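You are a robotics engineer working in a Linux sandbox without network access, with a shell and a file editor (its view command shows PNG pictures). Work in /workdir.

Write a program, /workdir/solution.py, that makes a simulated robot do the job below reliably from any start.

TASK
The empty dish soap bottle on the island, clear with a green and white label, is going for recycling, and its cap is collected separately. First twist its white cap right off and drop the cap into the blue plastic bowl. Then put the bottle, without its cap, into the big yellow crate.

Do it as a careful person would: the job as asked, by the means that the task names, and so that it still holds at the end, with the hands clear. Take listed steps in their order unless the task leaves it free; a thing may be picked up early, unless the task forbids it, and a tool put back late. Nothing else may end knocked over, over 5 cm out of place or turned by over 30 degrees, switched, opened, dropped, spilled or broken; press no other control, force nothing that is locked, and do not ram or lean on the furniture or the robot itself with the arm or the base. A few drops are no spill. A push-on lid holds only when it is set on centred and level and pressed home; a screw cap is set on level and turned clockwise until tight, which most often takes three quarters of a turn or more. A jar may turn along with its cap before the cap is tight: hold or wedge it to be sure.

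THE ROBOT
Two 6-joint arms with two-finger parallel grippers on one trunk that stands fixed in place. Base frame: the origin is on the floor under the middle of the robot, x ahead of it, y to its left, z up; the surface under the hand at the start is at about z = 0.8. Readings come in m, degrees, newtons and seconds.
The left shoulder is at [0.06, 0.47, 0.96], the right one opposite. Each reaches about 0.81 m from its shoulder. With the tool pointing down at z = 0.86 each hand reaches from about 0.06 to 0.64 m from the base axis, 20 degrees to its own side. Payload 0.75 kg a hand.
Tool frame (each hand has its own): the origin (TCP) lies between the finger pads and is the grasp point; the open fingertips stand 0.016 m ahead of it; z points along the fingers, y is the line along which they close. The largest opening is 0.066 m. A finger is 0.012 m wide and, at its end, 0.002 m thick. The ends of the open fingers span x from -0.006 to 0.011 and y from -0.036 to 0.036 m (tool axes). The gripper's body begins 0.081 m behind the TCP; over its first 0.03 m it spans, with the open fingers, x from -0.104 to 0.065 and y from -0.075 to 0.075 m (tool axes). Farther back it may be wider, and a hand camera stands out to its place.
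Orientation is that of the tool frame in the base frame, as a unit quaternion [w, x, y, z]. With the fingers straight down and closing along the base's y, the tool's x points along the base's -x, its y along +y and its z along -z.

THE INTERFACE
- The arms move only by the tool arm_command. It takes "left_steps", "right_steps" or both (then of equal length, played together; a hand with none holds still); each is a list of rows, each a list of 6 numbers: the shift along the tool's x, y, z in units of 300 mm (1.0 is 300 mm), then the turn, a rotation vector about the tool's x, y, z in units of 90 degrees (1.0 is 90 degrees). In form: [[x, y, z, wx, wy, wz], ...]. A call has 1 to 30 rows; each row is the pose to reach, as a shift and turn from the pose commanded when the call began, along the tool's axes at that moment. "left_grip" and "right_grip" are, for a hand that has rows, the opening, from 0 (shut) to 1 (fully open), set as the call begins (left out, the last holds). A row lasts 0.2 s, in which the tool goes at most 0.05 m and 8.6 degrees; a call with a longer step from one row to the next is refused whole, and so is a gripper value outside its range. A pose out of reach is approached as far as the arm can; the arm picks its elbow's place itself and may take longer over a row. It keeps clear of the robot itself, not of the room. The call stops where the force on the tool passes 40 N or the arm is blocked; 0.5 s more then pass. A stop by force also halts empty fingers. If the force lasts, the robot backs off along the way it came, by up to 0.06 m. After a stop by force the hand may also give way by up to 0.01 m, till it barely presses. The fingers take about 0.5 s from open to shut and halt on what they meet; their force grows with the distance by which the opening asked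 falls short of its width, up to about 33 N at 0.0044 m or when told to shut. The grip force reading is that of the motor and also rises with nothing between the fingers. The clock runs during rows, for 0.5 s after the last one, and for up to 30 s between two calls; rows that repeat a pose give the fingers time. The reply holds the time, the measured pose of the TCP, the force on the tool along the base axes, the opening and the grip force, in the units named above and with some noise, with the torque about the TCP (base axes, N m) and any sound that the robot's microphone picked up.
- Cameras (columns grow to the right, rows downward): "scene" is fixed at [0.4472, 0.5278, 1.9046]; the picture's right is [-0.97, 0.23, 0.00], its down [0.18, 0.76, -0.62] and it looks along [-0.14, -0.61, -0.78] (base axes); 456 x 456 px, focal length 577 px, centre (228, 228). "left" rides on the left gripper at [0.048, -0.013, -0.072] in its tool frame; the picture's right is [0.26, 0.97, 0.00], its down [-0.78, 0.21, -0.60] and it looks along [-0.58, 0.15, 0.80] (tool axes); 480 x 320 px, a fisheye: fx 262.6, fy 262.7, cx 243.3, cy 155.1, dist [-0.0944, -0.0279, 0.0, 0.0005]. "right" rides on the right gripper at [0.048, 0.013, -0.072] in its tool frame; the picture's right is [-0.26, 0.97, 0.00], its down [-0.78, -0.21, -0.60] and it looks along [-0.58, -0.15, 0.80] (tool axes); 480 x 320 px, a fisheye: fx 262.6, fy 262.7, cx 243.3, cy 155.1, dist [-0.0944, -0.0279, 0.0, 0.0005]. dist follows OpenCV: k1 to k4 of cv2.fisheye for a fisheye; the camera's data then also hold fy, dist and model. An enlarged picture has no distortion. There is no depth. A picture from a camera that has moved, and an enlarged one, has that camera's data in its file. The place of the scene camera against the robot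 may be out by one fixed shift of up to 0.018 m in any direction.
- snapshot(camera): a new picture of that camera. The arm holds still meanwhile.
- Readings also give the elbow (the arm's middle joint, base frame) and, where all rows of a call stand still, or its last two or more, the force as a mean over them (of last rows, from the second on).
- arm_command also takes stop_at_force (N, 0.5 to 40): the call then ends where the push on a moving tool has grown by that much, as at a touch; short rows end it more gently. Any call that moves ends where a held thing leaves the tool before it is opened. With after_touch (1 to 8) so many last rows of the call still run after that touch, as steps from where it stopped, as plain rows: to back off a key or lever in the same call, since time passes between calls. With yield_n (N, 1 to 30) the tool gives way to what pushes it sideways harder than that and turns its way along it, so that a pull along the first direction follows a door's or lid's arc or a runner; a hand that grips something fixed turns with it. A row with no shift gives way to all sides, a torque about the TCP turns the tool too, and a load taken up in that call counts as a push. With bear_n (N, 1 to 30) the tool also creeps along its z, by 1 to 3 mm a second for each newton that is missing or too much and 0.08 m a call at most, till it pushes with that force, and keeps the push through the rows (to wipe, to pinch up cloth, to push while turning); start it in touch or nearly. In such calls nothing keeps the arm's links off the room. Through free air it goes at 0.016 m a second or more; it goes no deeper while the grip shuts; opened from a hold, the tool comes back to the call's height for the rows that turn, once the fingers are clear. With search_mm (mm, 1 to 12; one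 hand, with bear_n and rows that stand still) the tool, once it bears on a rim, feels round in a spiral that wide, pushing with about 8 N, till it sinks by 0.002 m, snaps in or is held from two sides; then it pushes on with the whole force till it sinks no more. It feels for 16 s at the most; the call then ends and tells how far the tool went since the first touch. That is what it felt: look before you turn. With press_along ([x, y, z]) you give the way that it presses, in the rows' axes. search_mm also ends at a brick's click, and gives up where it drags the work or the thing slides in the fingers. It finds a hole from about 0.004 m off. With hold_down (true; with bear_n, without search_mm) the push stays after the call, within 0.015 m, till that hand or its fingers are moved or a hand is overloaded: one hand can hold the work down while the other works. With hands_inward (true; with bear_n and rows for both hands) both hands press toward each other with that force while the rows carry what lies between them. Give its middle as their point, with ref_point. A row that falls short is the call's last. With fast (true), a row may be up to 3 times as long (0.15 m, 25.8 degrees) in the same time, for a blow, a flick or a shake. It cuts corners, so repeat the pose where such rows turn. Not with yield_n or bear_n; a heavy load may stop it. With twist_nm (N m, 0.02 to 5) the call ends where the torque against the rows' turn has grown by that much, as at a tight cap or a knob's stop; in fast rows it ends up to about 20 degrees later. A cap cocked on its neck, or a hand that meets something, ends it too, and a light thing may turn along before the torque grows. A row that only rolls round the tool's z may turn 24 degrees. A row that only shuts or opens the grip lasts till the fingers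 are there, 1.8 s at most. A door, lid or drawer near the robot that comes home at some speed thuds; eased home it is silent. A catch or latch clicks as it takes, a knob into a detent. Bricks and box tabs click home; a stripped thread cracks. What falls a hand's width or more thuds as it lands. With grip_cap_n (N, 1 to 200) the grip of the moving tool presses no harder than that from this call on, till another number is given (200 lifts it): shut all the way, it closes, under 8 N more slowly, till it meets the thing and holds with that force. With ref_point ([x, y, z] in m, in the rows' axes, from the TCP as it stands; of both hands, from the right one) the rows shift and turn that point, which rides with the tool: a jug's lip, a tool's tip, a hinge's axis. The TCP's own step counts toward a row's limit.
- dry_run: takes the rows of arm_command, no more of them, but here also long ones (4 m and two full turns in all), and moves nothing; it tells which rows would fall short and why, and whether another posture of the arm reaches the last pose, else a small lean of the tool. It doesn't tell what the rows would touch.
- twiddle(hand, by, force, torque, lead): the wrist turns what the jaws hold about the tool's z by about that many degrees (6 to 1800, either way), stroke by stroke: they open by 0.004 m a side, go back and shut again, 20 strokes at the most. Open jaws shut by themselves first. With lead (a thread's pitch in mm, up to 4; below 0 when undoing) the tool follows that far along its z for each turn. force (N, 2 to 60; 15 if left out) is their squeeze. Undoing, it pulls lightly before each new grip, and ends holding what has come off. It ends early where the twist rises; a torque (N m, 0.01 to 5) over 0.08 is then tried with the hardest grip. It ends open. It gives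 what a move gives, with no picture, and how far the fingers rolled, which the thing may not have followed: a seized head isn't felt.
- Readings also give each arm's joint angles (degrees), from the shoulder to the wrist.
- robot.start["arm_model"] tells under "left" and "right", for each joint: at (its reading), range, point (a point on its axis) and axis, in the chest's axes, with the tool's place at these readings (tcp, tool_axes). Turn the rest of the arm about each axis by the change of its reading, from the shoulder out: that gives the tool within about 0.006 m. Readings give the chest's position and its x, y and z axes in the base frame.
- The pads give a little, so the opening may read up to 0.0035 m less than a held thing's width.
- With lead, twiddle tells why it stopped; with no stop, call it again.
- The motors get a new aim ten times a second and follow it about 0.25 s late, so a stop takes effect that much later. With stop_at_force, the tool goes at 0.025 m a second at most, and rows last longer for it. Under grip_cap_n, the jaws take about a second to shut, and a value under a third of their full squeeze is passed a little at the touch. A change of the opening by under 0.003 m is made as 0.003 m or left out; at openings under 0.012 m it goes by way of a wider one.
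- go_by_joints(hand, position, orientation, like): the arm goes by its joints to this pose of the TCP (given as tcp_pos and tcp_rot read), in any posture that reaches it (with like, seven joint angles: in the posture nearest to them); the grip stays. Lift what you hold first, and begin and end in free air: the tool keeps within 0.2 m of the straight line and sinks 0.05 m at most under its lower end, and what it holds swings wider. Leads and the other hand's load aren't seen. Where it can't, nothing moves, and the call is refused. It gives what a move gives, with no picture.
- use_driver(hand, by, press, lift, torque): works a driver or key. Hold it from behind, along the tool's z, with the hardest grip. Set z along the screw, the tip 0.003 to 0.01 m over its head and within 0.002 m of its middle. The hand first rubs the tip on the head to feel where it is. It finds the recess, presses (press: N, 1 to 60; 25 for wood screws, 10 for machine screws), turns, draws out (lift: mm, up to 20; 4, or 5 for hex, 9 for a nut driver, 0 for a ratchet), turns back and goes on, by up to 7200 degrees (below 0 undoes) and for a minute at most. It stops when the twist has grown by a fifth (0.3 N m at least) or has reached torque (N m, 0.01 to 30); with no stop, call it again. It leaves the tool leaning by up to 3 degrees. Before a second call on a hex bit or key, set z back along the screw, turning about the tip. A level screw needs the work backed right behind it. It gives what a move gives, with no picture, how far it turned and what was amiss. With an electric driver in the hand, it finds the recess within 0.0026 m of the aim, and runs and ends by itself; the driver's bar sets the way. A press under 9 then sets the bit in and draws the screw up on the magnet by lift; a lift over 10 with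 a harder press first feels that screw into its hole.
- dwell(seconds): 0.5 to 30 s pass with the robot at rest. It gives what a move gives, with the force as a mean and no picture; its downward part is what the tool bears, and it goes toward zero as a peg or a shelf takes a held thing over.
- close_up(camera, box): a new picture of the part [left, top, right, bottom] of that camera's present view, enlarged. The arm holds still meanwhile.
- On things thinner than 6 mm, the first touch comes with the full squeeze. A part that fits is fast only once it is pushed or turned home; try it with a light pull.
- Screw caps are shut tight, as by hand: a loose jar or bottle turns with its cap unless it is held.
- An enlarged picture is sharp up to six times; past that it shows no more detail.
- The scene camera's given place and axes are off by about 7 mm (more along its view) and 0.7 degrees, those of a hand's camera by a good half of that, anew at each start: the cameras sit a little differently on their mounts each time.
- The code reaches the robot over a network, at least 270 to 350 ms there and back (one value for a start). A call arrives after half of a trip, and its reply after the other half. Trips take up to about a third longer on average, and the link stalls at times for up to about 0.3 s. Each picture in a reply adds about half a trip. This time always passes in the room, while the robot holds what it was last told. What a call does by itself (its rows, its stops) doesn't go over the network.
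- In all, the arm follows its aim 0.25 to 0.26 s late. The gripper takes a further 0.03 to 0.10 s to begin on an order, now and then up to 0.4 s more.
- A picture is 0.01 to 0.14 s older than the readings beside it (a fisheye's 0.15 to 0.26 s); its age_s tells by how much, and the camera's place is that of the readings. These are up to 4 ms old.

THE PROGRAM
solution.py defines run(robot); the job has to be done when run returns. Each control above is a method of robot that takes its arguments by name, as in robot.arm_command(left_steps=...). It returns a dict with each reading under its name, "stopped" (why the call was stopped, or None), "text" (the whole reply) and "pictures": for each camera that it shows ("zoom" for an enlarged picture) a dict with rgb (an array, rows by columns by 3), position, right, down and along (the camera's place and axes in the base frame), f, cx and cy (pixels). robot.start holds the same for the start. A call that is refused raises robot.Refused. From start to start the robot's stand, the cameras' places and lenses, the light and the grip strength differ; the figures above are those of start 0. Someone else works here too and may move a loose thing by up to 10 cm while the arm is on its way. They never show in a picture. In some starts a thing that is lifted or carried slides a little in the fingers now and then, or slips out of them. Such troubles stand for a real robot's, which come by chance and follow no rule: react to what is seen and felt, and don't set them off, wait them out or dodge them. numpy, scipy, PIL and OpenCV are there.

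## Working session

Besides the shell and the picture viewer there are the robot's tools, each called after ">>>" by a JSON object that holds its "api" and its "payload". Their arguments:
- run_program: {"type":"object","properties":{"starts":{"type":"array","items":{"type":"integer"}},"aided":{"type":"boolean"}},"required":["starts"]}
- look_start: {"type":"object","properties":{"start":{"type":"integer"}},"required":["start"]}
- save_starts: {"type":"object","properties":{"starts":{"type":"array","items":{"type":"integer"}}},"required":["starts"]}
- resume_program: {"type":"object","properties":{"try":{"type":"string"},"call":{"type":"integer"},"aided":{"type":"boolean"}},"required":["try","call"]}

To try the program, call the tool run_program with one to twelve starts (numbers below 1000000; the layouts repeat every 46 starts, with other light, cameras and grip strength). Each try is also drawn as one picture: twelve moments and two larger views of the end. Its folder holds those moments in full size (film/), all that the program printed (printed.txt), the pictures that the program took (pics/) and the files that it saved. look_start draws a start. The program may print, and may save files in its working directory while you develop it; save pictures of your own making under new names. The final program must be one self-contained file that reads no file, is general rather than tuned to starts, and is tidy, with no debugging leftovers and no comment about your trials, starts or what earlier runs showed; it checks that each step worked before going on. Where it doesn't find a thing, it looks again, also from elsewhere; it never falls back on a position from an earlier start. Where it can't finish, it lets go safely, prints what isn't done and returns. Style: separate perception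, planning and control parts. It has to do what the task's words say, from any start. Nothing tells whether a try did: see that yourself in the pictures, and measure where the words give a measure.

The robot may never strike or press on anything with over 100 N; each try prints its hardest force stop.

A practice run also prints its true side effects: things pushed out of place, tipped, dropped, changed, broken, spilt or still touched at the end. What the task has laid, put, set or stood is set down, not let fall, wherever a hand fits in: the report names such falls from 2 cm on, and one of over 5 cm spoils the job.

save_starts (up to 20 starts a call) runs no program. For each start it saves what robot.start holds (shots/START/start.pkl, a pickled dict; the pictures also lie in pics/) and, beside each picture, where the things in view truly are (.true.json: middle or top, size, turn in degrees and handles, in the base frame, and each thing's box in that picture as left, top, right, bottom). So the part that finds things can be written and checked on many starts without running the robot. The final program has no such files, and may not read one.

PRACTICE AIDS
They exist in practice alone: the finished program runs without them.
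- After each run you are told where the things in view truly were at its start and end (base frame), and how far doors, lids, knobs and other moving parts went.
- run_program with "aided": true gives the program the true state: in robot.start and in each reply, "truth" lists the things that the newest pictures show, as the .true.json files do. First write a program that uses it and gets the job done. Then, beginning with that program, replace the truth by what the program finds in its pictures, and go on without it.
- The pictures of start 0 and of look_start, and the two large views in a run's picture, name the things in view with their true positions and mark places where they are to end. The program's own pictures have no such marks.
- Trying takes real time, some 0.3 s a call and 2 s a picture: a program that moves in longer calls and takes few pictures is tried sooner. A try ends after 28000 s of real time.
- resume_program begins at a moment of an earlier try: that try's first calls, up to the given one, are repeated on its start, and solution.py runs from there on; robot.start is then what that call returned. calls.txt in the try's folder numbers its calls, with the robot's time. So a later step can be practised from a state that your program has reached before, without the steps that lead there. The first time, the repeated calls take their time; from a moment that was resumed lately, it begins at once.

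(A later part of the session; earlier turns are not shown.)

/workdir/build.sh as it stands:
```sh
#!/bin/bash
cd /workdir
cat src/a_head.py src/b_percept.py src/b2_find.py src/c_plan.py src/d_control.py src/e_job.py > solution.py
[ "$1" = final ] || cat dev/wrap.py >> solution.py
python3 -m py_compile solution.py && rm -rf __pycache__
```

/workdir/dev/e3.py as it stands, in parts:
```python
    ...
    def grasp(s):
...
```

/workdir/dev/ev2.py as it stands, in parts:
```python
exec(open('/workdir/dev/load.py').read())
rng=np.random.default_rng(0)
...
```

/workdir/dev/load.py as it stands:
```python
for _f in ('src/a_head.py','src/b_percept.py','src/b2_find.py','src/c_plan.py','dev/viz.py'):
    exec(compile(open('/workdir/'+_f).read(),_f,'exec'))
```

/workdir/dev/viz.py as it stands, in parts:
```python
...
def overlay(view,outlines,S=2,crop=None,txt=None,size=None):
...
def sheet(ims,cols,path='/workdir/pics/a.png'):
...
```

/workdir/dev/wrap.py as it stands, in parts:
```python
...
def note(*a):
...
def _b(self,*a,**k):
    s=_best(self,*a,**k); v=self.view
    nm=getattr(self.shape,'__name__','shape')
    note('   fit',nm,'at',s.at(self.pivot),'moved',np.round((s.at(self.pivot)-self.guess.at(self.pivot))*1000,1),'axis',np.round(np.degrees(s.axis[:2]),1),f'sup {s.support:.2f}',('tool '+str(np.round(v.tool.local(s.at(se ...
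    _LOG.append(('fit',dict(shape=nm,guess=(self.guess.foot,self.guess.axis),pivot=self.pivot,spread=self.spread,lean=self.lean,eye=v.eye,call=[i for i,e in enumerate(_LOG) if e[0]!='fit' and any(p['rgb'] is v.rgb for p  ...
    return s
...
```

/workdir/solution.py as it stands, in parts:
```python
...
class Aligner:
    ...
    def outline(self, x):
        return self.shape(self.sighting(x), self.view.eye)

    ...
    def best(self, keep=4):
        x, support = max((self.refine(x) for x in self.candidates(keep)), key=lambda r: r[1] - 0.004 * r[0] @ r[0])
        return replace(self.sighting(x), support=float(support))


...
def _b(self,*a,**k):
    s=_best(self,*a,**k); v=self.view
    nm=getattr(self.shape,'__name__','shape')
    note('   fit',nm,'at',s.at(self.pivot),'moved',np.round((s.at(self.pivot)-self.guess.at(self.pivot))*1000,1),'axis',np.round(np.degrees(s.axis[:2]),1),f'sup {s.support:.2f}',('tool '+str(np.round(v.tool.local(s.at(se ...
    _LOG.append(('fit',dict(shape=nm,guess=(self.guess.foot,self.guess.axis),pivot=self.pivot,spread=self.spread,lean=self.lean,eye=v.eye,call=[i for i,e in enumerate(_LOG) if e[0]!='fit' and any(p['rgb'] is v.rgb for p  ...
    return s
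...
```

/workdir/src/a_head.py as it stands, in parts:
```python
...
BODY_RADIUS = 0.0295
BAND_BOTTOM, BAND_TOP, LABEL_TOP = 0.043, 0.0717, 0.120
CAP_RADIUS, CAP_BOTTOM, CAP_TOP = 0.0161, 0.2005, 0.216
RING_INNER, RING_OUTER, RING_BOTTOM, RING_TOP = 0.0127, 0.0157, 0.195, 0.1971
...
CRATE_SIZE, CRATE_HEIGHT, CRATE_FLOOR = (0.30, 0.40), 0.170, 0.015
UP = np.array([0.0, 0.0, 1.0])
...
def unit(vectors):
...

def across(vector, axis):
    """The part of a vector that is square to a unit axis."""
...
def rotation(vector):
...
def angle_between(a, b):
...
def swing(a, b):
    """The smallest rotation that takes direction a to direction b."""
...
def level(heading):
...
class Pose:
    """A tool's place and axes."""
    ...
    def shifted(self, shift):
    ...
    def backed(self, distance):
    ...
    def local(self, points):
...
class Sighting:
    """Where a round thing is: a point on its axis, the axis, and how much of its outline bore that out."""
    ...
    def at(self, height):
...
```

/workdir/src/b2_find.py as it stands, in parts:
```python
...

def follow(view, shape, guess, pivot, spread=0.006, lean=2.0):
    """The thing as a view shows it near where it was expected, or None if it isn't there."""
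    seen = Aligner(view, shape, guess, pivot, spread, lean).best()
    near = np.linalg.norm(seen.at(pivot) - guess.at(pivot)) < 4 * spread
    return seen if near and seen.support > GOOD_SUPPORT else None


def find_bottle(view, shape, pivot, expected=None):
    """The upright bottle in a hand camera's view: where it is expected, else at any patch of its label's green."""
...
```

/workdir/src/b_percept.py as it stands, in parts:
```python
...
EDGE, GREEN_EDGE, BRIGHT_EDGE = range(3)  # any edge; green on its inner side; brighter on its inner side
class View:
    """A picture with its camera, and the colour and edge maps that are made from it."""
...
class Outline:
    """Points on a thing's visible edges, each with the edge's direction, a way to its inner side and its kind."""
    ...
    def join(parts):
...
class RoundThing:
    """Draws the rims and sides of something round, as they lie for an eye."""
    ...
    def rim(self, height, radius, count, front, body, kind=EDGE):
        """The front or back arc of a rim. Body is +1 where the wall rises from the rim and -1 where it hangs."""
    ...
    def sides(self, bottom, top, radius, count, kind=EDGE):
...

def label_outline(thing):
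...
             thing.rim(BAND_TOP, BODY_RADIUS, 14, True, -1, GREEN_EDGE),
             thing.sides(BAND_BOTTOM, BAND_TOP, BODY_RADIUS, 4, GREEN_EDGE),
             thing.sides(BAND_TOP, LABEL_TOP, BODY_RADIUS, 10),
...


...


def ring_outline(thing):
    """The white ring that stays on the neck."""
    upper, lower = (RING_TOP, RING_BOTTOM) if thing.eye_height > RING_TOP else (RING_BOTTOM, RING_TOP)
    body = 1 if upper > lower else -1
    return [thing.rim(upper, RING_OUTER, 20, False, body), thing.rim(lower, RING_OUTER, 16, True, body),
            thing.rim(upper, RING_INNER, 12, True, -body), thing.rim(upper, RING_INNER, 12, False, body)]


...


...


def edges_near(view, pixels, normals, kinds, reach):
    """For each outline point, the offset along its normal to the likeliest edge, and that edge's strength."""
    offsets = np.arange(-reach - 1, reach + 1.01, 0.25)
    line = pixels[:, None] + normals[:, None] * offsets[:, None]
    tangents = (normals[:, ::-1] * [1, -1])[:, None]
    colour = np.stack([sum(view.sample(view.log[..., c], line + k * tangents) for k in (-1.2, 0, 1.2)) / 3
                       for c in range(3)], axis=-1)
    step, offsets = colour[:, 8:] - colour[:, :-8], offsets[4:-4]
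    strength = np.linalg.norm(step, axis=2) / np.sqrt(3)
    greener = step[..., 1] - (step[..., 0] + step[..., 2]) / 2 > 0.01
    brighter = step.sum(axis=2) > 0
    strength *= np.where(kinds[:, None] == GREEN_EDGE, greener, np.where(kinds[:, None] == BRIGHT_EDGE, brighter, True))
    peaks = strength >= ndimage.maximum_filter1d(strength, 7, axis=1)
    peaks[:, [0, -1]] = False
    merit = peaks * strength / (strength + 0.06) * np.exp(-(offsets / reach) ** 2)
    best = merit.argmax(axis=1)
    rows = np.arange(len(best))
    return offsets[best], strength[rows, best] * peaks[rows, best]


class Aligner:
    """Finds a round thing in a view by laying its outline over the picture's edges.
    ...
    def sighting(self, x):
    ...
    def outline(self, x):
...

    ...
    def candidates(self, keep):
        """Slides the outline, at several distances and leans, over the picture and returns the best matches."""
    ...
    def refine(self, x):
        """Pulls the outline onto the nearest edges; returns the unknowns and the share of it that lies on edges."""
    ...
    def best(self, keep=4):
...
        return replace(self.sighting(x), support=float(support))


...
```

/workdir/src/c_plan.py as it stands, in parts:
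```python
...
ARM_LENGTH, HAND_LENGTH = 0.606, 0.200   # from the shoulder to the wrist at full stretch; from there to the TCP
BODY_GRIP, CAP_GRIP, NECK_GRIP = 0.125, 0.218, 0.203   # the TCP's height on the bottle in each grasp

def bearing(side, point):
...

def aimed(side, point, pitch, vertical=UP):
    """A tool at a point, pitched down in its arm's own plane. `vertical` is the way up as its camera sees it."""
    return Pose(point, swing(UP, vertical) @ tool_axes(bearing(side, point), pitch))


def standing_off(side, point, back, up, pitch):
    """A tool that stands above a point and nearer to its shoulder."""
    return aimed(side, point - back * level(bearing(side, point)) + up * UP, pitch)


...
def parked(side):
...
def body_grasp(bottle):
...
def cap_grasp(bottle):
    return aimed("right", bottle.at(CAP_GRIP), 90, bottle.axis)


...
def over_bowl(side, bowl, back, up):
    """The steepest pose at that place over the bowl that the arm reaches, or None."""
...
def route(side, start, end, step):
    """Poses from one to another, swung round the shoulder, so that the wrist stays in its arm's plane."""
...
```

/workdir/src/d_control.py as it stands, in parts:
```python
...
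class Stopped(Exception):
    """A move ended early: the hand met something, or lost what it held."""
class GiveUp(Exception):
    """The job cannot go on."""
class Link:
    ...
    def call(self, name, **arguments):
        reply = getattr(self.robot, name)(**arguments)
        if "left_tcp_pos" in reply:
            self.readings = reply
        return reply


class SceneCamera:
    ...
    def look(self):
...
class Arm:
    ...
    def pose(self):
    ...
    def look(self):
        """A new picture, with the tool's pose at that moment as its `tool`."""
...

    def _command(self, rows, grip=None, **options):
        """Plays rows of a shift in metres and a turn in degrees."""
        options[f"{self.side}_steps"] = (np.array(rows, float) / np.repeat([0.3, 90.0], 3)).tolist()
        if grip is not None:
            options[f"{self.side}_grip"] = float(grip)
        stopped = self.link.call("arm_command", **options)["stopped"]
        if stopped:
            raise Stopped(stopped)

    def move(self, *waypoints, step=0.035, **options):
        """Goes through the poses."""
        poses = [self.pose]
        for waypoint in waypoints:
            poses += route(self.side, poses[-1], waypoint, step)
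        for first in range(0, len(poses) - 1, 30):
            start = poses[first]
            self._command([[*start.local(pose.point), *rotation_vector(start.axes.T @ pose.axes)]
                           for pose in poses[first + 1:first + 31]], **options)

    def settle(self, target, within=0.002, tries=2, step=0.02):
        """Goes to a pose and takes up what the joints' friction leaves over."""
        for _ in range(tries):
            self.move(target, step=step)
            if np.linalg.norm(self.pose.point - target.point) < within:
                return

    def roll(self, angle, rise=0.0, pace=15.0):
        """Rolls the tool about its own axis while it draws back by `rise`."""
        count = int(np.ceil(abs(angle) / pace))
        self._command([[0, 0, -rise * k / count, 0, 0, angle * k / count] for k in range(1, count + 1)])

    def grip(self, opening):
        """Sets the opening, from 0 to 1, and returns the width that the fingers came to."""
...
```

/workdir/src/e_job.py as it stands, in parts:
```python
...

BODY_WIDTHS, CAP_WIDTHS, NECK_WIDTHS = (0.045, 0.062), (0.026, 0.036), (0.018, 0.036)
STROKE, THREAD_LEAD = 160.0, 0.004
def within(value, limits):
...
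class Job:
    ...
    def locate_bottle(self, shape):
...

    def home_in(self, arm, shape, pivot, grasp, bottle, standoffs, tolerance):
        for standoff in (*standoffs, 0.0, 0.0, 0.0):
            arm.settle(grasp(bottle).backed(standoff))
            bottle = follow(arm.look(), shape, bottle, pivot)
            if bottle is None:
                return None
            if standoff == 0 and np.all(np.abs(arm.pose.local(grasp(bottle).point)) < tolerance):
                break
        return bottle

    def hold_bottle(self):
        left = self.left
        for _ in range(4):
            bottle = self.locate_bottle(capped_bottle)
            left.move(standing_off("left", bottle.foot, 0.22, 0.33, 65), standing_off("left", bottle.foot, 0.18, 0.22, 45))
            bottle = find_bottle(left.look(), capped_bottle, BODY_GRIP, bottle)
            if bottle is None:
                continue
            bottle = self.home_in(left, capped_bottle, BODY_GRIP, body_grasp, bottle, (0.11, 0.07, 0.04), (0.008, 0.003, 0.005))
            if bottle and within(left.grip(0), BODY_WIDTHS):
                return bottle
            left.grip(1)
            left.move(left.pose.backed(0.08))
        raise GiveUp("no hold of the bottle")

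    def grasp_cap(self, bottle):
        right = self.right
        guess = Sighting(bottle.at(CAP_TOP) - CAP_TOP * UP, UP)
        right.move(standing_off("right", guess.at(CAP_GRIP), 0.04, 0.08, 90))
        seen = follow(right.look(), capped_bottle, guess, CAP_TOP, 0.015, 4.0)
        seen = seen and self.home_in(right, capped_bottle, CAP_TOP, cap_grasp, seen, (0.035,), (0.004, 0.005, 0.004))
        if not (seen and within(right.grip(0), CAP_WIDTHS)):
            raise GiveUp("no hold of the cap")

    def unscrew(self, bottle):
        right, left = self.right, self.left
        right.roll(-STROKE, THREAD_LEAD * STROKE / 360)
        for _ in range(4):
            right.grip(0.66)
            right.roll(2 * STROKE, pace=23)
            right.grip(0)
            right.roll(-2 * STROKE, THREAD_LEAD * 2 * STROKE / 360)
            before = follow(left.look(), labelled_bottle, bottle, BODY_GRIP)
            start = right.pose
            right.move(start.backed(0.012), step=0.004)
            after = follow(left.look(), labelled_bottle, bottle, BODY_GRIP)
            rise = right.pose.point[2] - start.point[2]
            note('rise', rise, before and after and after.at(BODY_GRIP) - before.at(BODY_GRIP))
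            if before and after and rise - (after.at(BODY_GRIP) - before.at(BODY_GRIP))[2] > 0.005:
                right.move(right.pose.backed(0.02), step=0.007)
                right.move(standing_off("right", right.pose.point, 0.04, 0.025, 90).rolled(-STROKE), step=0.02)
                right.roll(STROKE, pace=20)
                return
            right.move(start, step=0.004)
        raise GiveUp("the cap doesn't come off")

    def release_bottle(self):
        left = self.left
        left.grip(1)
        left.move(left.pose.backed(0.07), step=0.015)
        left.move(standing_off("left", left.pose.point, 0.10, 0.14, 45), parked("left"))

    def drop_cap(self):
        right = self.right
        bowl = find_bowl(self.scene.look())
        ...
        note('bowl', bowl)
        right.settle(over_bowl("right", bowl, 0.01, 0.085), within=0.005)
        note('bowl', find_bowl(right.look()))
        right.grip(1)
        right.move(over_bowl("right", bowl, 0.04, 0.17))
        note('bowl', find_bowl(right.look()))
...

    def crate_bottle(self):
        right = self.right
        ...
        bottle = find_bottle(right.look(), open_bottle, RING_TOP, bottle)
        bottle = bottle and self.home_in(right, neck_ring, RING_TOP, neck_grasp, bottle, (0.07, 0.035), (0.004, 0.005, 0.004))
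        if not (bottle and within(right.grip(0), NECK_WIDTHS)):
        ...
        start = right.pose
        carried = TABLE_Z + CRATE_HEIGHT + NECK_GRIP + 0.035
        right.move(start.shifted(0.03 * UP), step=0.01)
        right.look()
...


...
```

>>> {"api": "resume_program", "payload": {"try": "runs/010_start2", "call": 62, "aided": true}}

```text
start 2: the program ran to its end; ended at 155 s after 50 calls; force stops 0; side effects: none; picture: runs/011_start2/film.png
truly, at the start (base frame, m): dish soap bottle middle [0.37, -0.1, 0.906], turned -90.0 degrees; recycling crate middle [0.4, -0.45, 0.885], turned -90.0 degrees; dish soap bottle cap middle [0.37, -0.1, 1.008], turned -90.0 degrees; coffee mill crank middle [0.642, 0.328, 0.95], turned to 0.0 degrees (shut 0.0, open 360.0); squeezed orange peel middle [0.585, -0.365, 0.816], turned -90.0 degrees
truly, at the end (base frame, m): dish soap bottle middle [0.401, -0.085, 0.907], turned -97.0 degrees; recycling crate middle [0.4, -0.45, 0.885], turned -90.0 degrees; plastic bowl middle [0.39, 0.11, 0.83], turned -90.0 degrees; dish soap bottle cap middle [0.398, 0.118, 0.815], turned -122.0 degrees; ground coffee tin middle [0.6, -0.08, 0.825], turned -90.0 degrees; coffee bean cup middle [0.61, 0.02, 0.83], turned -90.0 degrees; teaspoon middle [0.59, -0.231, 0.802], turned 0.0 degrees; coffee cup middle [0.68, -0.189, 0.828], turned -90.0 degrees; squeezed orange peel middle [0.585, -0.365, 0.816], turned -90.0 degrees; pastry brush middle [0.72, -0.041, 0.806], turned -90.0 degrees; juice glass middle [0.668, -0.36, 0.848], turned -90.0 degrees; coffee mill crank middle [0.642, 0.328, 0.95], turned to 0.0 degrees (shut 0.0, open 360.0); grounds cup middle [0.701, 0.148, 0.828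], turned 180.0 degrees
truly, parts that move: coffee mill crank turns from 0 (shut) to 360 (open) degrees: 0 at the start, 0 to 0 on the way, 0 at the end
dz 0.004 gripped [ 0.3713 -0.0927  1.0091] 0.0246 [([0.372, -0.102, 0.907], 1)]
   up [ 0.3721 -0.0918  1.0267] 0.0246 [([0.37, -0.103, 0.925], 1)]
   shaken [ 0.3717 -0.0916  1.0537] 0.0246 [([0.373, -0.099, 0.951], 2)]
dz -0.012 gripped [ 0.37   -0.0937  0.9939] 0.0328 [([0.375, -0.1, 0.907], 0)]
   up [ 0.3686 -0.0946  1.0049] 0.0328 [([0.372, -0.103, 0.918], 1)]
   shaken [ 0.3703 -0.0926  1.0378] 0.0328 [([0.376, -0.096, 0.95], 2)]
dz -0.024 gripped [ 0.3694 -0.0921  0.9789] 0.0421 [([0.379, -0.095, 0.907], 1)]
   up [ 0.3685 -0.094   0.9883] 0.0421 [([0.376, -0.098, 0.916], 2)]
   shaken [ 0.3693 -0.0911  1.0288] 0.0421 [([0.38, -0.09, 0.957], 3)]
dz -0.036 gripped [ 0.3712 -0.0929  0.9682] 0.0459 [([0.385, -0.092, 0.907], 1)]
   up [ 0.3691 -0.0959  0.9758] 0.0458 [([0.382, -0.095, 0.914], 1)]
   shaken [ 0.3715 -0.0916  1.0208] 0.0458 [([0.387, -0.087, 0.959], 4)]
dz -0.05 gripped [ 0.3706 -0.0923  0.9578] 0.0486 [([0.389, -0.085, 0.907], 1)]
   up [ 0.3679 -0.0947  0.9638] 0.0474 [([0.386, -0.087, 0.912], 3)]
   shaken [ 0.3719 -0.0908  1.0106] 0.0474 [([0.392, -0.081, 0.959], 5)]
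```

>>> {"api": "resume_program", "payload": {"try": "runs/010_start0", "call": 101, "aided": true}}

```text
start 0: the program ran to its end; ended at 207 s after 50 calls; force stops 0; side effects: dish soap is still touched; picture: runs/012_start0/film.png
truly, at the start (base frame, m): dish soap bottle middle [0.37, -0.05, 0.906], turned -90.0 degrees; recycling crate middle [0.4, -0.4, 0.885], turned -90.0 degrees; dish soap bottle cap middle [0.37, -0.05, 1.008], turned -90.0 degrees; coffee mill crank middle [0.642, 0.377, 0.95], turned to 0.0 degrees (shut 0.0, open 360.0)
truly, at the end (base frame, m): dish soap bottle middle [0.376, -0.024, 0.907], turned -103.0 degrees; recycling crate middle [0.4, -0.4, 0.885], turned -90.0 degrees; plastic bowl middle [0.39, 0.16, 0.83], turned -90.0 degrees; dish soap bottle cap middle [0.396, 0.181, 0.815], turned -133.0 degrees; ground coffee tin middle [0.6, -0.03, 0.825], turned -90.0 degrees; coffee bean cup middle [0.61, 0.07, 0.83], turned -90.0 degrees; teaspoon middle [0.59, -0.181, 0.802], turned 0.0 degrees; coffee cup middle [0.68, -0.139, 0.828], turned -90.0 degrees; squeezed orange peel middle [0.585, -0.315, 0.816], turned -90.0 degrees; pastry brush middle [0.72, 0.008, 0.806], turned -90.0 degrees; coffee mill crank middle [0.642, 0.377, 0.95], turned to 0.0 degrees (shut 0.0, open 360.0); juice glass middle [0.668, -0.31, 0.848], turned -90.0 degrees; grounds cup middle [0.701, 0.198, 0.828], turned 180.0 degrees
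truly, parts that move: coffee mill crank turns from 0 (shut) to 360 (open) degrees: 0 at the start, 0 to 0 on the way, 0 at the end
dz 0.004 gripped [ 0.3695 -0.0408  1.0097] 0.0248 [([0.369, -0.046, 0.907], 0)]
   up [ 0.3701 -0.0399  1.0284] 0.0245 [([0.369, -0.044, 0.912], 1)]
   shaken [ 0.3699 -0.0387  1.0457] 0.0245 [([0.369, -0.042, 0.928], 1)]
dz -0.012 gripped [ 0.3697 -0.0436  0.9886] 0.0385 [([0.372, -0.041, 0.907], 2)]
   up [ 0.3701 -0.0426  1.0054] 0.0385 [([0.371, -0.041, 0.924], 2)]
   shaken [ 0.3692 -0.0413  1.0272] 0.0385 [([0.372, -0.038, 0.945], 2)]
dz -0.024 gripped [ 0.369  -0.0407  0.9794] 0.0434 [([0.372, -0.038, 0.907], 2)]
   up [ 0.3679 -0.0414  0.9923] 0.043 [([0.37, -0.039, 0.92], 2)]
   shaken [ 0.3701 -0.0404  1.0174] 0.043 [([0.375, -0.036, 0.945], 2)]
dz -0.036 gripped [ 0.3701 -0.0397  0.9681] 0.0493 [([0.376, -0.032, 0.907], 2)]
   up [ 0.3694 -0.0415  0.9782] 0.0493 [([0.375, -0.035, 0.917], 2)]
   shaken [ 0.3721 -0.0389  1.0146] 0.0493 [([0.379, -0.03, 0.952], 3)]
dz -0.05 gripped [ 0.3698 -0.0416  0.9555] 0.0514 [([0.379, -0.029, 0.908], 4)]
   up [ 0.3696 -0.0421  0.9663] 0.0511 [([0.379, -0.03, 0.918], 4)]
   shaken [ 0.3714 -0.0412  1.001 ] 0.0511 [([0.382, -0.028, 0.952], 4)]
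```

```bash
cd /workdir && python3 - <<'E'
p='src/b_percept.py'; s=open(p).read()
a=s.index('def label_outline'); b=s.index('def edges_near')
s=s[:a]+'''def label_outline(thing):
    parts = [thing.rim(BAND_BOTTOM, BODY_RADIUS, 10, True, +1, GREEN_EDGE),
             thing.rim(BAND_TOP, BODY_RADIUS, 14, True, -1, GREEN_EDGE),
             thing.sides(BAND_BOTTOM, BAND_TOP, BODY_RADIUS, 4, GREEN_EDGE),
             thing.sides(BAND_TOP, LABEL_TOP, BODY_RADIUS, 10),
             thing.rim(LABEL_TOP, BODY_RADIUS, 16, True, -1)]
    if thing.eye_height > LABEL_TOP + 0.02:
        parts.append(thing.rim(LABEL_TOP, BODY_RADIUS, 16, False, -1))
    return parts


def cap_outline(thing):
    if thing.eye_height > CAP_TOP:
        return [thing.rim(CAP_TOP, CAP_RADIUS, 30, False, -1, BRIGHT_EDGE),
                thing.rim(CAP_BOTTOM, CAP_RADIUS, 12, True, +1),
                thing.sides(CAP_BOTTOM, CAP_TOP, CAP_RADIUS, 3, BRIGHT_EDGE)]
    return [thing.rim(CAP_TOP, CAP_RADIUS, 14, True, -1),
            thing.rim(RING_BOTTOM, RING_OUTER, 16, False, +1),
            thing.sides(CAP_BOTTOM, CAP_TOP, CAP_RADIUS, 6)]


def ring_outline(thing):
    """The white ring that stays on the neck."""
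    upper, lower = (RING_TOP, RING_BOTTOM) if thing.eye_height > RING_TOP else (RING_BOTTOM, RING_TOP)
    body = 1 if upper > lower else -1
    return [thing.rim(upper, RING_OUTER, 20, False, body), thing.rim(lower, RING_OUTER, 16, True, body),
            thing.rim(upper, RING_INNER, 12, True, -body), thing.rim(upper, RING_INNER, 12, False, body)]


def capped_bottle(thing):
    return label_outline(thing) + cap_outline(thing)


def open_bottle(thing):
    return label_outline(thing) + ring_outline(thing)


'''+s[b:]
s=s.replace("return self.shape(self.sighting(x), self.view.eye)","return Outline.join(self.shape(RoundThing(self.sighting(x), self.view.eye)))")
s=s.replace("""        x, support = max((self.refine(x) for x in self.candidates(keep)), key=lambda r: r[1] - 0.004 * r[0] @ r[0])""",
"""        fits = [self.refine(x) for x in [np.zeros(5), *self.candidates(keep)]]
        x, support = max(fits, key=lambda fit: fit[1] - 0.008 * fit[0] @ fit[0])""")
open(p,'w').write(s)
p='dev/wrap.py'; s=open(p).read()
s=s.replace("self.shape(s,v.eye).points","Outline.join(self.shape(RoundThing(s,v.eye))).points")
open(p,'w').write(s)
p='dev/load.py'; s=open(p).read()
open(p,'w').write(s.replace("'src/b2_find.py',","'src/b2_find.py','src/c_plan.py',"))
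E
cat > dev/refit.py <<'E'
# refit.py RUN... : redo the recorded hand-camera fits with the present code, chained
exec(open('/workdir/dev/load.py').read())
import sys
ims=[]
for r in sys.argv[1:]:
    st,L=pickle.load(open(glob.glob(f'/workdir/runs/{r}/log.pkl')[0],'rb'))
    prev=None; out=[]
    for n,k,o in L:
        if n!='fit' or not k['call']: continue
        name,kw,rep=L[k['call'][0]]
        if kw['camera']!='left' or k['shape']!='capped_bottle': continue
        v=View(rep['pictures']['left']); v.eye=k['eye']
        g=Sighting(*k['guess']) if k['spread']>0.01 else prev
        sp,ln=(k['spread'],k['lean']) if k['spread']>0.01 else (0.004,1.5)
        s=Aligner(v,capped_bottle,g,k['pivot'],sp,ln).best(); prev=s
        d=(s.at(.125)-g.at(.125))*1000
        out.append(f"{'|' if sp>0.01 else ''}{s.support:.2f}({np.linalg.norm(d):.1f},{angle_between(s.axis,g.axis):.1f})")
        ims.append(overlay(v,[Outline.join(capped_bottle(RoundThing(s,v.eye)))],S=2,txt=out[-1])[::1,200:760])
    print(r,' '.join(out))
sheet([ims[i] for i in (3,4,8,9,13,14)],3)
E
python3 dev/refit.py 010_start0 010_start2 007_start2
```

```text
010_start0 |0.90(27.2,1.3) 0.82(7.1,0.9) 0.86(1.6,0.4) 0.86(0.7,0.1) 0.80(1.8,1.1) |0.89(27.0,1.1) 0.86(8.3,0.8) 0.89(1.5,0.1) 0.88(1.0,0.2) 0.77(2.4,1.1) |0.83(22.2,1.1) 0.91(4.5,1.0) 0.84(1.5,0.6) 0.84(1.4,0.7) 0.85(1.9,0.6)
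010_start2 |0.89(15.5,2.9) 0.86(3.5,1.3) 0.79(2.5,0.1) 0.88(2.3,1.0) 0.85(3.4,1.0)
007_start2 |0.89(13.1,3.0) 0.85(3.5,0.8) 0.75(1.2,0.6) 0.91(1.1,0.2) 0.86(1.2,0.1) 0.77(0.6,0.6)
```

View /workdir/pics/a.png

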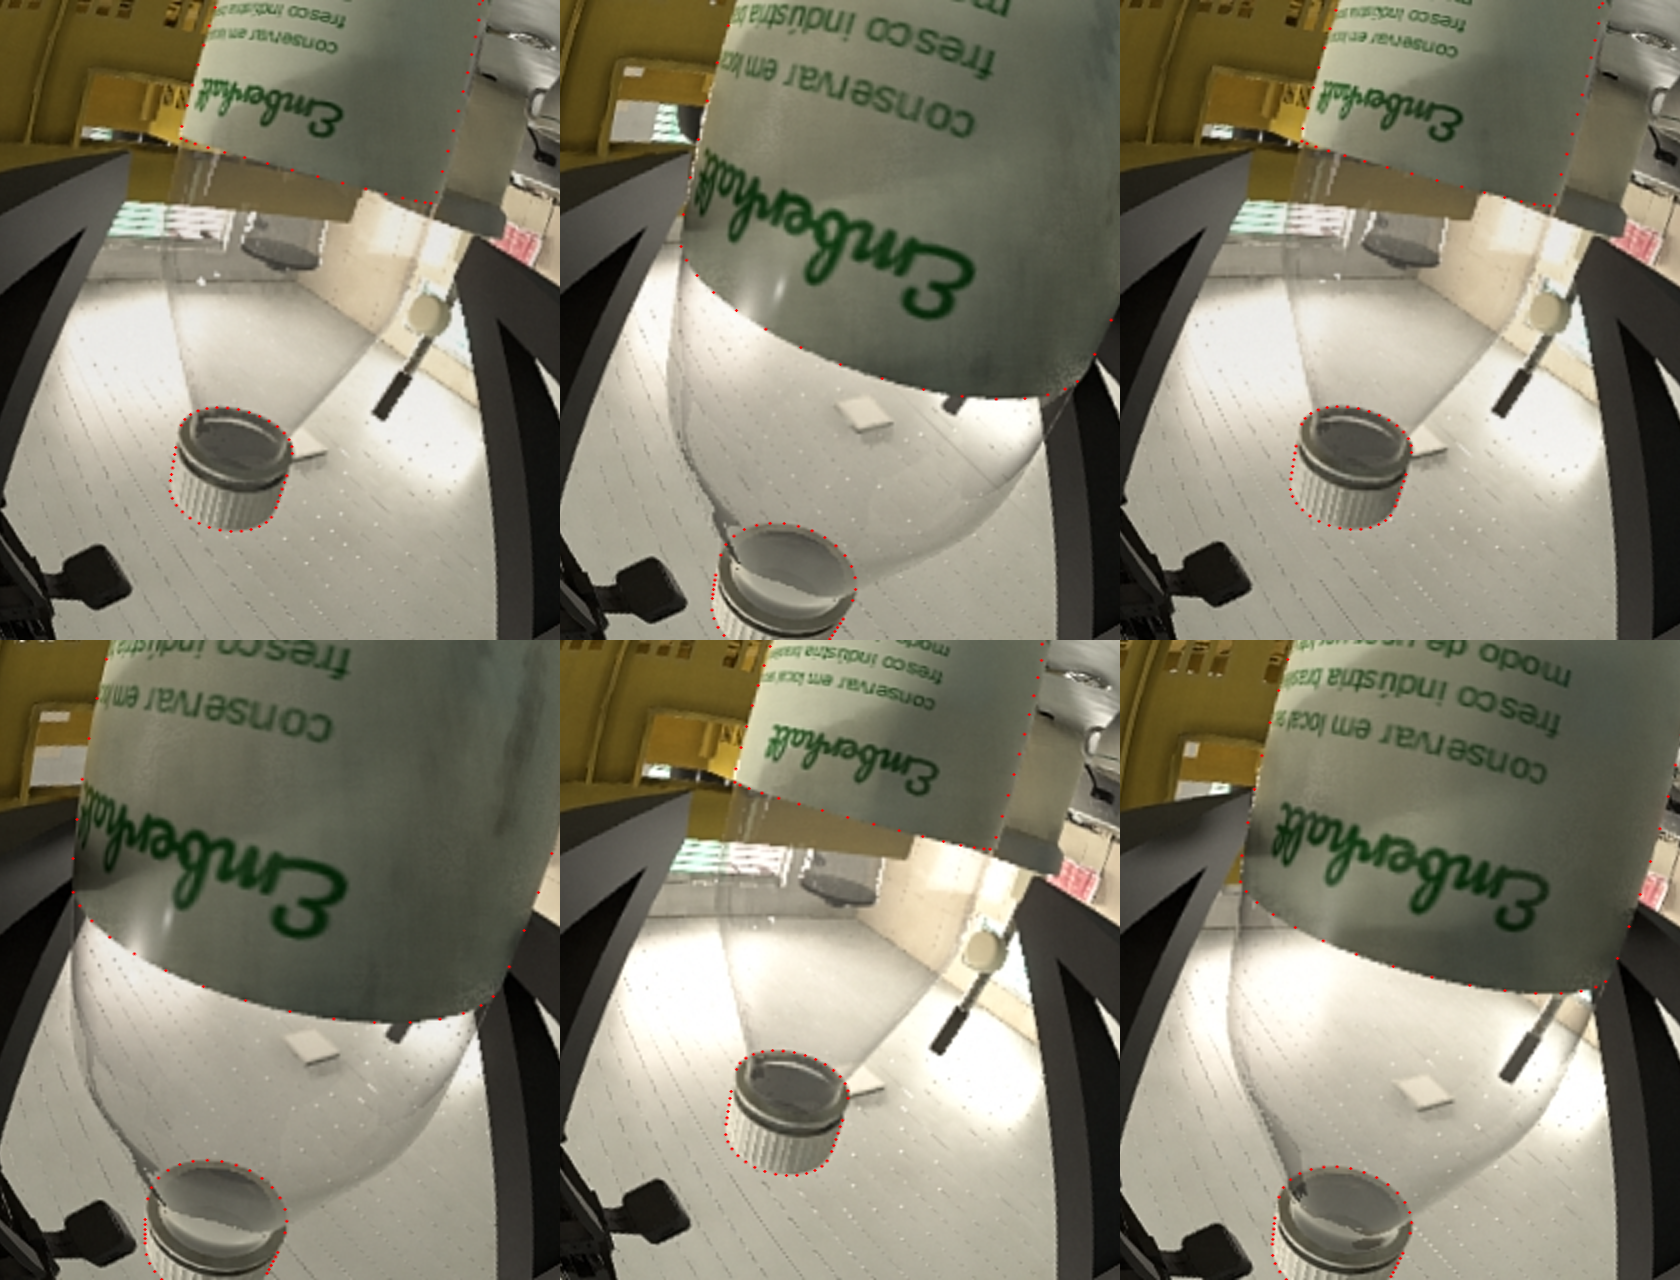

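```bash
cd /workdir && python3 - <<'E'
p='src/c_plan.py'; s=open(p).read()
s=s.replace("0.125, 0.218, 0.203","0.125, 0.218, 0.187")
a=s.index('def aimed'); b=s.index('def standing_off')
s=s[:a]+'''def aimed(side, point, pitch, vertical=UP):
    """A tool at a point, pitched down in its arm's own plane. `vertical` is the way up as its camera sees it."""
    normal = level(bearing(side, point) + 90)
    z = rotation((90 + pitch) * normal) @ unit(across(vertical, normal))
    y = unit(np.cross(vertical, z)) if pitch < 80 else normal
    return Pose(point, np.column_stack([np.cross(y, z), y, z]))


'''+s[b:]
s=s.replace('''    return aimed("right", bottle.at(CAP_GRIP), 90, bottle.axis)''','''    upright = aimed("right", bottle.at(CAP_GRIP), 90)
    return Pose(upright.point, swing(UP, bottle.axis) @ upright.axes)''')
open(p,'w').write(s)

p='src/d_control.py'; s=open(p).read()
a=s.index('    def settle'); b=s.index('    def roll')
s=s[:a]+'''    def ease_to(self, target):
        """Comes to a pose in two stages; the second takes up what the joints' friction left of the first."""
        poses = route(self.side, self.pose, target, np.linalg.norm(target.point - self.pose.point) / 4.9 + 1e-4)
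        self.move(poses[len(poses) // 2], step=0.02)
        self.move(target, step=0.02)

    def swing_to(self, target):
        """Goes to a pose joint by joint, which takes the wrist through its stretched-out posture."""
        x, y, z, w = Rotation.from_matrix(target.axes).as_quat()
        posture = [*self.link.readings[f"{self.side}_joint angles"][:4], 0.0, 0.0, 0.0]
        self._call("go_by_joints", hand=self.side, position=target.point.tolist(), orientation=[w, x, y, z], like=posture)
        self._check_arrival(target)

    def _check_arrival(self, target):
        if np.linalg.norm(self.pose.point - target.point) > 0.035:
            raise Stopped(f"the {self.side} hand fell short of its aim")

'''+s[b:]
s=s.replace('''        stopped = self.link.call("arm_command", **options)["stopped"]
        if stopped:
            raise Stopped(stopped)
''','''        self._call("arm_command", **options)
''')
s=s.replace('''    def _command(self''','''    def _call(self, name, **arguments):
        stopped = self.link.call(name, **arguments)["stopped"]
        if stopped:
            raise Stopped(stopped)

    def _command(self''')
s=s.replace('''                           for pose in poses[first + 1:first + 31]], **options)
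''','''                           for pose in poses[first + 1:first + 31]], **options)
        self._check_arrival(poses[-1])
''')
s=s.replace('''        reply = getattr(self.robot, name)(**arguments)
''','''        try:
            reply = getattr(self.robot, name)(**arguments)
        except self.robot.Refused as refusal:
            raise Stopped(refusal) from refusal
''')
open(p,'w').write(s)

p='src/b2_find.py'; s=open(p).read()
s=s.replace("spread=0.006, lean=2.0","spread=0.005, lean=1.5")
open(p,'w').write(s)

p='src/e_job.py'; s=open(p).read()
s=s.replace("labelled_bottle","label_outline").replace("neck_ring","ring_outline").replace("(0.018, 0.036)","(0.020, 0.052)")
a=s.index('    def home_in'); b=s.index('    def grasp_cap')
s=s[:a]+'''    def home_in(self, arm, shape, pivot, grasp, bottle, standoffs, tolerance):
        for standoff in standoffs:
            arm.ease_to(grasp(bottle).backed(standoff))
            bottle = follow(arm.look(), shape, bottle, pivot)
            if bottle is None:
                return None
        for attempt in range(3):
            if attempt:
                arm.move(grasp(bottle).backed(0.025), step=0.015)
            arm.ease_to(grasp(bottle))
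            bottle = follow(arm.look(), shape, bottle, pivot)
            if bottle is None or np.all(np.abs(arm.pose.local(grasp(bottle).point)) < tolerance):
                break
        return bottle

    def hold_bottle(self):
        left = self.left
        for _ in range(4):
            bottle = self.locate_bottle(capped_bottle)
            left.move(standing_off("left", bottle.foot, 0.22, 0.33, 65), standing_off("left", bottle.foot, 0.18, 0.23, 48))
            bottle = find_bottle(left.look(), capped_bottle, BODY_GRIP, bottle)
            if bottle is None:
                continue
            left.swing_to(body_grasp(bottle).backed(0.12))
            bottle = follow(left.look(), capped_bottle, bottle, BODY_GRIP, 0.008, 2.5)
            bottle = bottle and self.home_in(left, capped_bottle, BODY_GRIP, body_grasp, bottle, (0.075, 0.04), (0.008, 0.003, 0.005))
            if bottle and within(left.grip(0), BODY_WIDTHS):
                return bottle
            self.release_bottle()
        raise GiveUp("no hold of the bottle")

'''+s[b:]
a=s.index('    def release_bottle'); b=s.index('    def drop_cap')
s=s[:a]+'''    def release_bottle(self):
        left = self.left
        left.grip(1)
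        left.move(left.pose.backed(0.08), step=0.015)
        left.swing_to(standing_off("left", left.pose.point, 0.10, 0.11, 55))
        left.move(parked("left"))

'''+s[b:]
s=s.replace('''right.settle(over_bowl("right", bowl, 0.01, 0.085), within=0.005)''','''right.ease_to(over_bowl("right", bowl, 0.015, 0.085))''')
a=s.index('        right.move(start.shifted(0.03 * UP)'); b=s.index('        right.grip(1)\n        right.move(right.pose.backed(0.05)')
s=s[:a]+'''        def held():
            view = right.look()
            guess = Sighting(view.tool.point - NECK_GRIP * UP, bottle.axis)
            seen = follow(view, ring_outline, guess, RING_TOP, 0.008, 3.0)
            note('held', seen and (view.tool.point - seen.foot) @ seen.axis)
        held()
        right.move(start.shifted(0.04 * UP), step=0.01)
        held()
        here = aimed("right", start.point * [1, 1, 0] + carried * UP - 0.02 * level(bearing("right", start.point)), 55)
        there = aimed("right", crate.foot * [1, 1, 0] + carried * UP, 55)
        right.move(here)
        held()
        right.move(there)
        held()
        goal = aimed("right", crate.foot + (CRATE_FLOOR + NECK_GRIP) * UP, 55)
        right.move(goal.shifted(0.04 * UP))
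        held()
        try:
            right.move(goal.shifted(-0.02 * UP), step=0.004, stop_at_force=6)
        except Stopped:
            pass
        right.look()
'''+s[b:]
s=s.replace("NECK_GRIP + 0.035","NECK_GRIP + 0.045")
open(p,'w').write(s)
E
./build.sh; cat > dev/n.sh <<'E'
#!/bin/bash
# n.sh RUN [from] [to] : notes of a run
sed 's/ Mz [-0-9.]*//; s/arm_ //; s/: the force on the tool passed its limit//; s/ (the readings are from after the stop)//; s/out of reach, approached as far as the arm can/OOR/' /workdir/runs/$1*/notes.txt | awk -F'[][]' -v a=${2:-0} -v b=${3:-9999} '$2>=a && $2<=b' | cut -c1-${W:-200}
E
chmod +x dev/n.sh
```

```text
(no output)
```

>>> {"api": "run_program", "payload": {"starts": [1,3,4,5,6,7], "aided": true}}

```text
start 1: the program ran to its end; ended at 130 s after 87 calls; force stops 0; side effects: none; picture: runs/013_start1/film.png
truly, at the start (base frame, m): dish soap bottle middle [0.37, -0.15, 0.906], turned -90.0 degrees; recycling crate middle [0.4, -0.5, 0.885], turned -90.0 degrees; dish soap bottle cap middle [0.37, -0.15, 1.008], turned -90.0 degrees; squeezed orange peel middle [0.585, -0.415, 0.816], turned -90.0 degrees; coffee mill crank middle [0.642, 0.278, 0.95], turned to 0.0 degrees (shut 0.0, open 360.0)
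truly, at the end (base frame, m): dish soap bottle middle [0.45, -0.526, 0.919], turned -140.0 degrees; recycling crate middle [0.4, -0.5, 0.885], turned -90.0 degrees; orange half middle [0.605, -0.555, 0.824], turned -90.0 degrees; squeezed orange peel middle [0.585, -0.415, 0.816], turned -90.0 degrees; orange half middle [0.605, -0.64, 0.824], turned -90.0 degrees; small wooden board middle [0.605, -0.6, 0.804], turned -90.0 degrees; coffee mill crank middle [0.642, 0.278, 0.95], turned to 0.0 degrees (shut 0.0, open 360.0); juice glass middle [0.668, -0.41, 0.848], turned -90.0 degrees
truly, parts that move: coffee mill crank turns from 0 (shut) to 360 (open) degrees: 0 at the start, 0 to 0 on the way, 0 at the end; juicer arm turns from -70 (shut) to 0 (open) degrees: -70 at the start, -70 to -70 on the way, -70 at the end; juicer reamer turns from 0 (shut) to 360 (open) degrees: -0 at the start, -0 to -0 on the way, -0 at the end; blender speed dial turns from 0 (shut) to 100 (open) degrees: 0 at the start, 0 to 0 on the way, 0 at the end; blender rotor turns from 0 (shut) to 360 (open) degrees: 0 at the start, 0 to 0 on the way, 0 at the end

start 3: the program ran to its end; ended at 81 s after 50 calls; force stops 0; side effects: none; picture: runs/013_start3/film.png
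truly, at the start (base frame, m): dish soap bottle middle [0.37, -0.05, 0.906], turned -90.0 degrees; recycling crate middle [0.4, -0.4, 0.885], turned -90.0 degrees; dish soap bottle cap middle [0.37, -0.05, 1.008], turned -90.0 degrees; coffee mill crank middle [0.642, 0.377, 0.95], turned to 0.0 degrees (shut 0.0, open 360.0)
truly, at the end (base frame, m): dish soap bottle middle [0.372, -0.053, 0.907], turned -90.0 degrees; recycling crate middle [0.4, -0.4, 0.885], turned -90.0 degrees; plastic bowl middle [0.39, 0.16, 0.83], turned -90.0 degrees; dish soap bottle cap middle [0.39, 0.165, 0.815], turned -114.0 degrees; coffee bean cup middle [0.61, 0.07, 0.83], turned -90.0 degrees; ground coffee tin middle [0.6, -0.03, 0.825], turned -90.0 degrees; grounds cup middle [0.701, 0.198, 0.828], turned 180.0 degrees; coffee mill crank middle [0.642, 0.377, 0.95], turned to 0.0 degrees (shut 0.0, open 360.0); pastry brush middle [0.72, 0.008, 0.806], turned -90.0 degrees; teaspoon middle [0.59, -0.181, 0.802], turned 0.0 degrees; coffee cup middle [0.68, -0.139, 0.828], turned -90.0 degrees; margarine pat middle [0.77, 0.13, 0.813], turned -90.0 degrees; margarine dish middle [0.77, 0.13, 0.807], turned -90.0 degrees
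truly, parts that move: coffee mill crank turns from 0 (shut) to 360 (open) degrees: 0 at the start, 0 to 0 on the way, 0 at the end
Not done: the right hand fell short of its aim

start 4: the program ran to its end; ended at 138 s after 97 calls; force stops 0; side effects: none; picture: runs/013_start4/film.png
truly, at the start (base frame, m): dish soap bottle middle [0.37, -0.15, 0.906], turned -90.0 degrees; recycling crate middle [0.4, -0.5, 0.885], turned -90.0 degrees; dish soap bottle cap middle [0.37, -0.15, 1.008], turned -90.0 degrees
truly, at the end (base frame, m): dish soap bottle middle [0.403, -0.498, 0.919], turned -145.0 degrees; recycling crate middle [0.4, -0.5, 0.885], turned -90.0 degrees; squeezed orange peel middle [0.585, -0.415, 0.816], turned -90.0 degrees; orange half middle [0.605, -0.555, 0.824], turned -90.0 degrees; orange half middle [0.605, -0.64, 0.824], turned -90.0 degrees; small wooden board middle [0.605, -0.6, 0.804], turned -90.0 degrees
truly, parts that move: coffee mill crank turns from 0 (shut) to 360 (open) degrees: 0 at the start, 0 to 0 on the way, 0 at the end; juicer reamer turns from 0 (shut) to 360 (open) degrees: -0 at the start, -0 to -0 on the way, -0 at the end; blender speed dial turns from 0 (shut) to 100 (open) degrees: 0 at the start, 0 to 0 on the way, 0 at the end

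start 5: the program ran to its end; ended at 67 s after 39 calls; force stops 0; side effects: dish soap is still touched; picture: runs/013_start5/film.png
truly, at the start (base frame, m): dish soap bottle middle [0.37, -0.1, 0.906], turned -90.0 degrees; recycling crate middle [0.4, -0.45, 0.885], turned -90.0 degrees; dish soap bottle cap middle [0.37, -0.1, 1.008], turned -90.0 degrees; coffee mill crank middle [0.642, 0.327, 0.95], turned to 0.0 degrees (shut 0.0, open 360.0); squeezed orange peel middle [0.585, -0.365, 0.816], turned -90.0 degrees
truly, at the end (base frame, m): dish soap bottle middle [0.373, -0.099, 0.908], turned -85.0 degrees; recycling crate middle [0.4, -0.45, 0.885], turned -90.0 degrees; dish soap bottle cap middle [0.368, -0.09, 1.012], turned 28.0 degrees; plastic bowl middle [0.39, 0.11, 0.83], turned -90.0 degrees; ground coffee tin middle [0.6, -0.08, 0.825], turned -90.0 degrees; teaspoon middle [0.59, -0.231, 0.802], turned 0.0 degrees; coffee bean cup middle [0.61, 0.02, 0.83], turned -90.0 degrees; coffee cup middle [0.68, -0.189, 0.828], turned -90.0 degrees; squeezed orange peel middle [0.585, -0.365, 0.816], turned -90.0 degrees; pastry brush middle [0.72, -0.042, 0.806], turned -90.0 degrees; juice glass middle [0.668, -0.36, 0.848], turned -90.0 degrees; grounds cup middle [0.701, 0.148, 0.828], turned 180.0 degrees; margarine pat middle [0.77, 0.08, 0.813], turned -90.0 degrees
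truly, parts that move: coffee mill crank turns from 0 (shut) to 360 (open) degrees: 0 at the start, 0 to 0 on the way, 0 at the end
Not done: stopped in row 17 (right hand): the held thing left the tool; the commanded pose is now the measured one

start 6: the program ran to its end; ended at 132 s after 89 calls; force stops 0; side effects: none; picture: runs/013_start6/film.png
truly, at the start (base frame, m): dish soap bottle middle [0.37, -0.05, 0.906], turned -90.0 degrees; recycling crate middle [0.4, -0.4, 0.885], turned -90.0 degrees; dish soap bottle cap middle [0.37, -0.05, 1.008], turned -90.0 degrees; coffee mill crank middle [0.642, 0.378, 0.95], turned to 0.0 degrees (shut 0.0, open 360.0)
truly, at the end (base frame, m): dish soap bottle middle [0.39, -0.405, 0.918], turned -141.0 degrees; recycling crate middle [0.4, -0.4, 0.885], turned -90.0 degrees; coffee mill crank middle [0.642, 0.378, 0.95], turned to 0.0 degrees (shut 0.0, open 360.0); orange half middle [0.605, -0.455, 0.824], turned -90.0 degrees; squeezed orange peel middle [0.585, -0.315, 0.816], turned -90.0 degrees; orange half middle [0.605, -0.54, 0.824], turned -90.0 degrees; small wooden board middle [0.605, -0.5, 0.804], turned -90.0 degrees
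truly, parts that move: coffee mill crank turns from 0 (shut) to 360 (open) degrees: 0 at the start, 0 to 0 on the way, 0 at the end; juicer arm turns from -70 (shut) to 0 (open) degrees: -70 at the start, -70 to -70 on the way, -70 at the end; blender speed dial turns from 0 (shut) to 100 (open) degrees: 0 at the start, 0 to 0 on the way, 0 at the end; juicer reamer turns from 0 (shut) to 360 (open) degrees: -0 at the start, -0 to -0 on the way, -0 at the end

start 7: the program ran to its end; ended at 71 s after 47 calls; force stops 0; side effects: dish soap is still touched; picture: runs/013_start7/film.png
truly, at the start (base frame, m): dish soap bottle middle [0.37, -0.15, 0.906], turned -90.0 degrees; recycling crate middle [0.4, -0.5, 0.885], turned -90.0 degrees; dish soap bottle cap middle [0.37, -0.15, 1.008], turned -90.0 degrees; squeezed orange peel middle [0.585, -0.415, 0.816], turned -90.0 degrees; coffee mill crank middle [0.642, 0.277, 0.95], turned to 0.0 degrees (shut 0.0, open 360.0)
truly, at the end (base frame, m): dish soap bottle middle [0.354, -0.151, 0.908], turned -74.0 degrees; recycling crate middle [0.4, -0.5, 0.885], turned -90.0 degrees; dish soap bottle cap middle [0.345, -0.154, 1.012], turned 14.0 degrees; plastic bowl middle [0.39, 0.06, 0.83], turned -90.0 degrees; ground coffee tin middle [0.6, -0.13, 0.825], turned -90.0 degrees; teaspoon middle [0.59, -0.281, 0.802], turned 0.0 degrees; coffee bean cup middle [0.61, -0.03, 0.83], turned -90.0 degrees; coffee cup middle [0.68, -0.239, 0.828], turned -90.0 degrees; squeezed orange peel middle [0.585, -0.415, 0.816], turned -90.0 degrees; pastry brush middle [0.72, -0.092, 0.806], turned -90.0 degrees; juice glass middle [0.668, -0.41, 0.848], turned -90.0 degrees
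truly, parts that move: coffee mill crank turns from 0 (shut) to 360 (open) degrees: 0 at the start, 0 to 0 on the way, 0 at the end
Not done: stopped in row 10 (right hand): the held thing left the tool; the commanded pose is now the measured one
```

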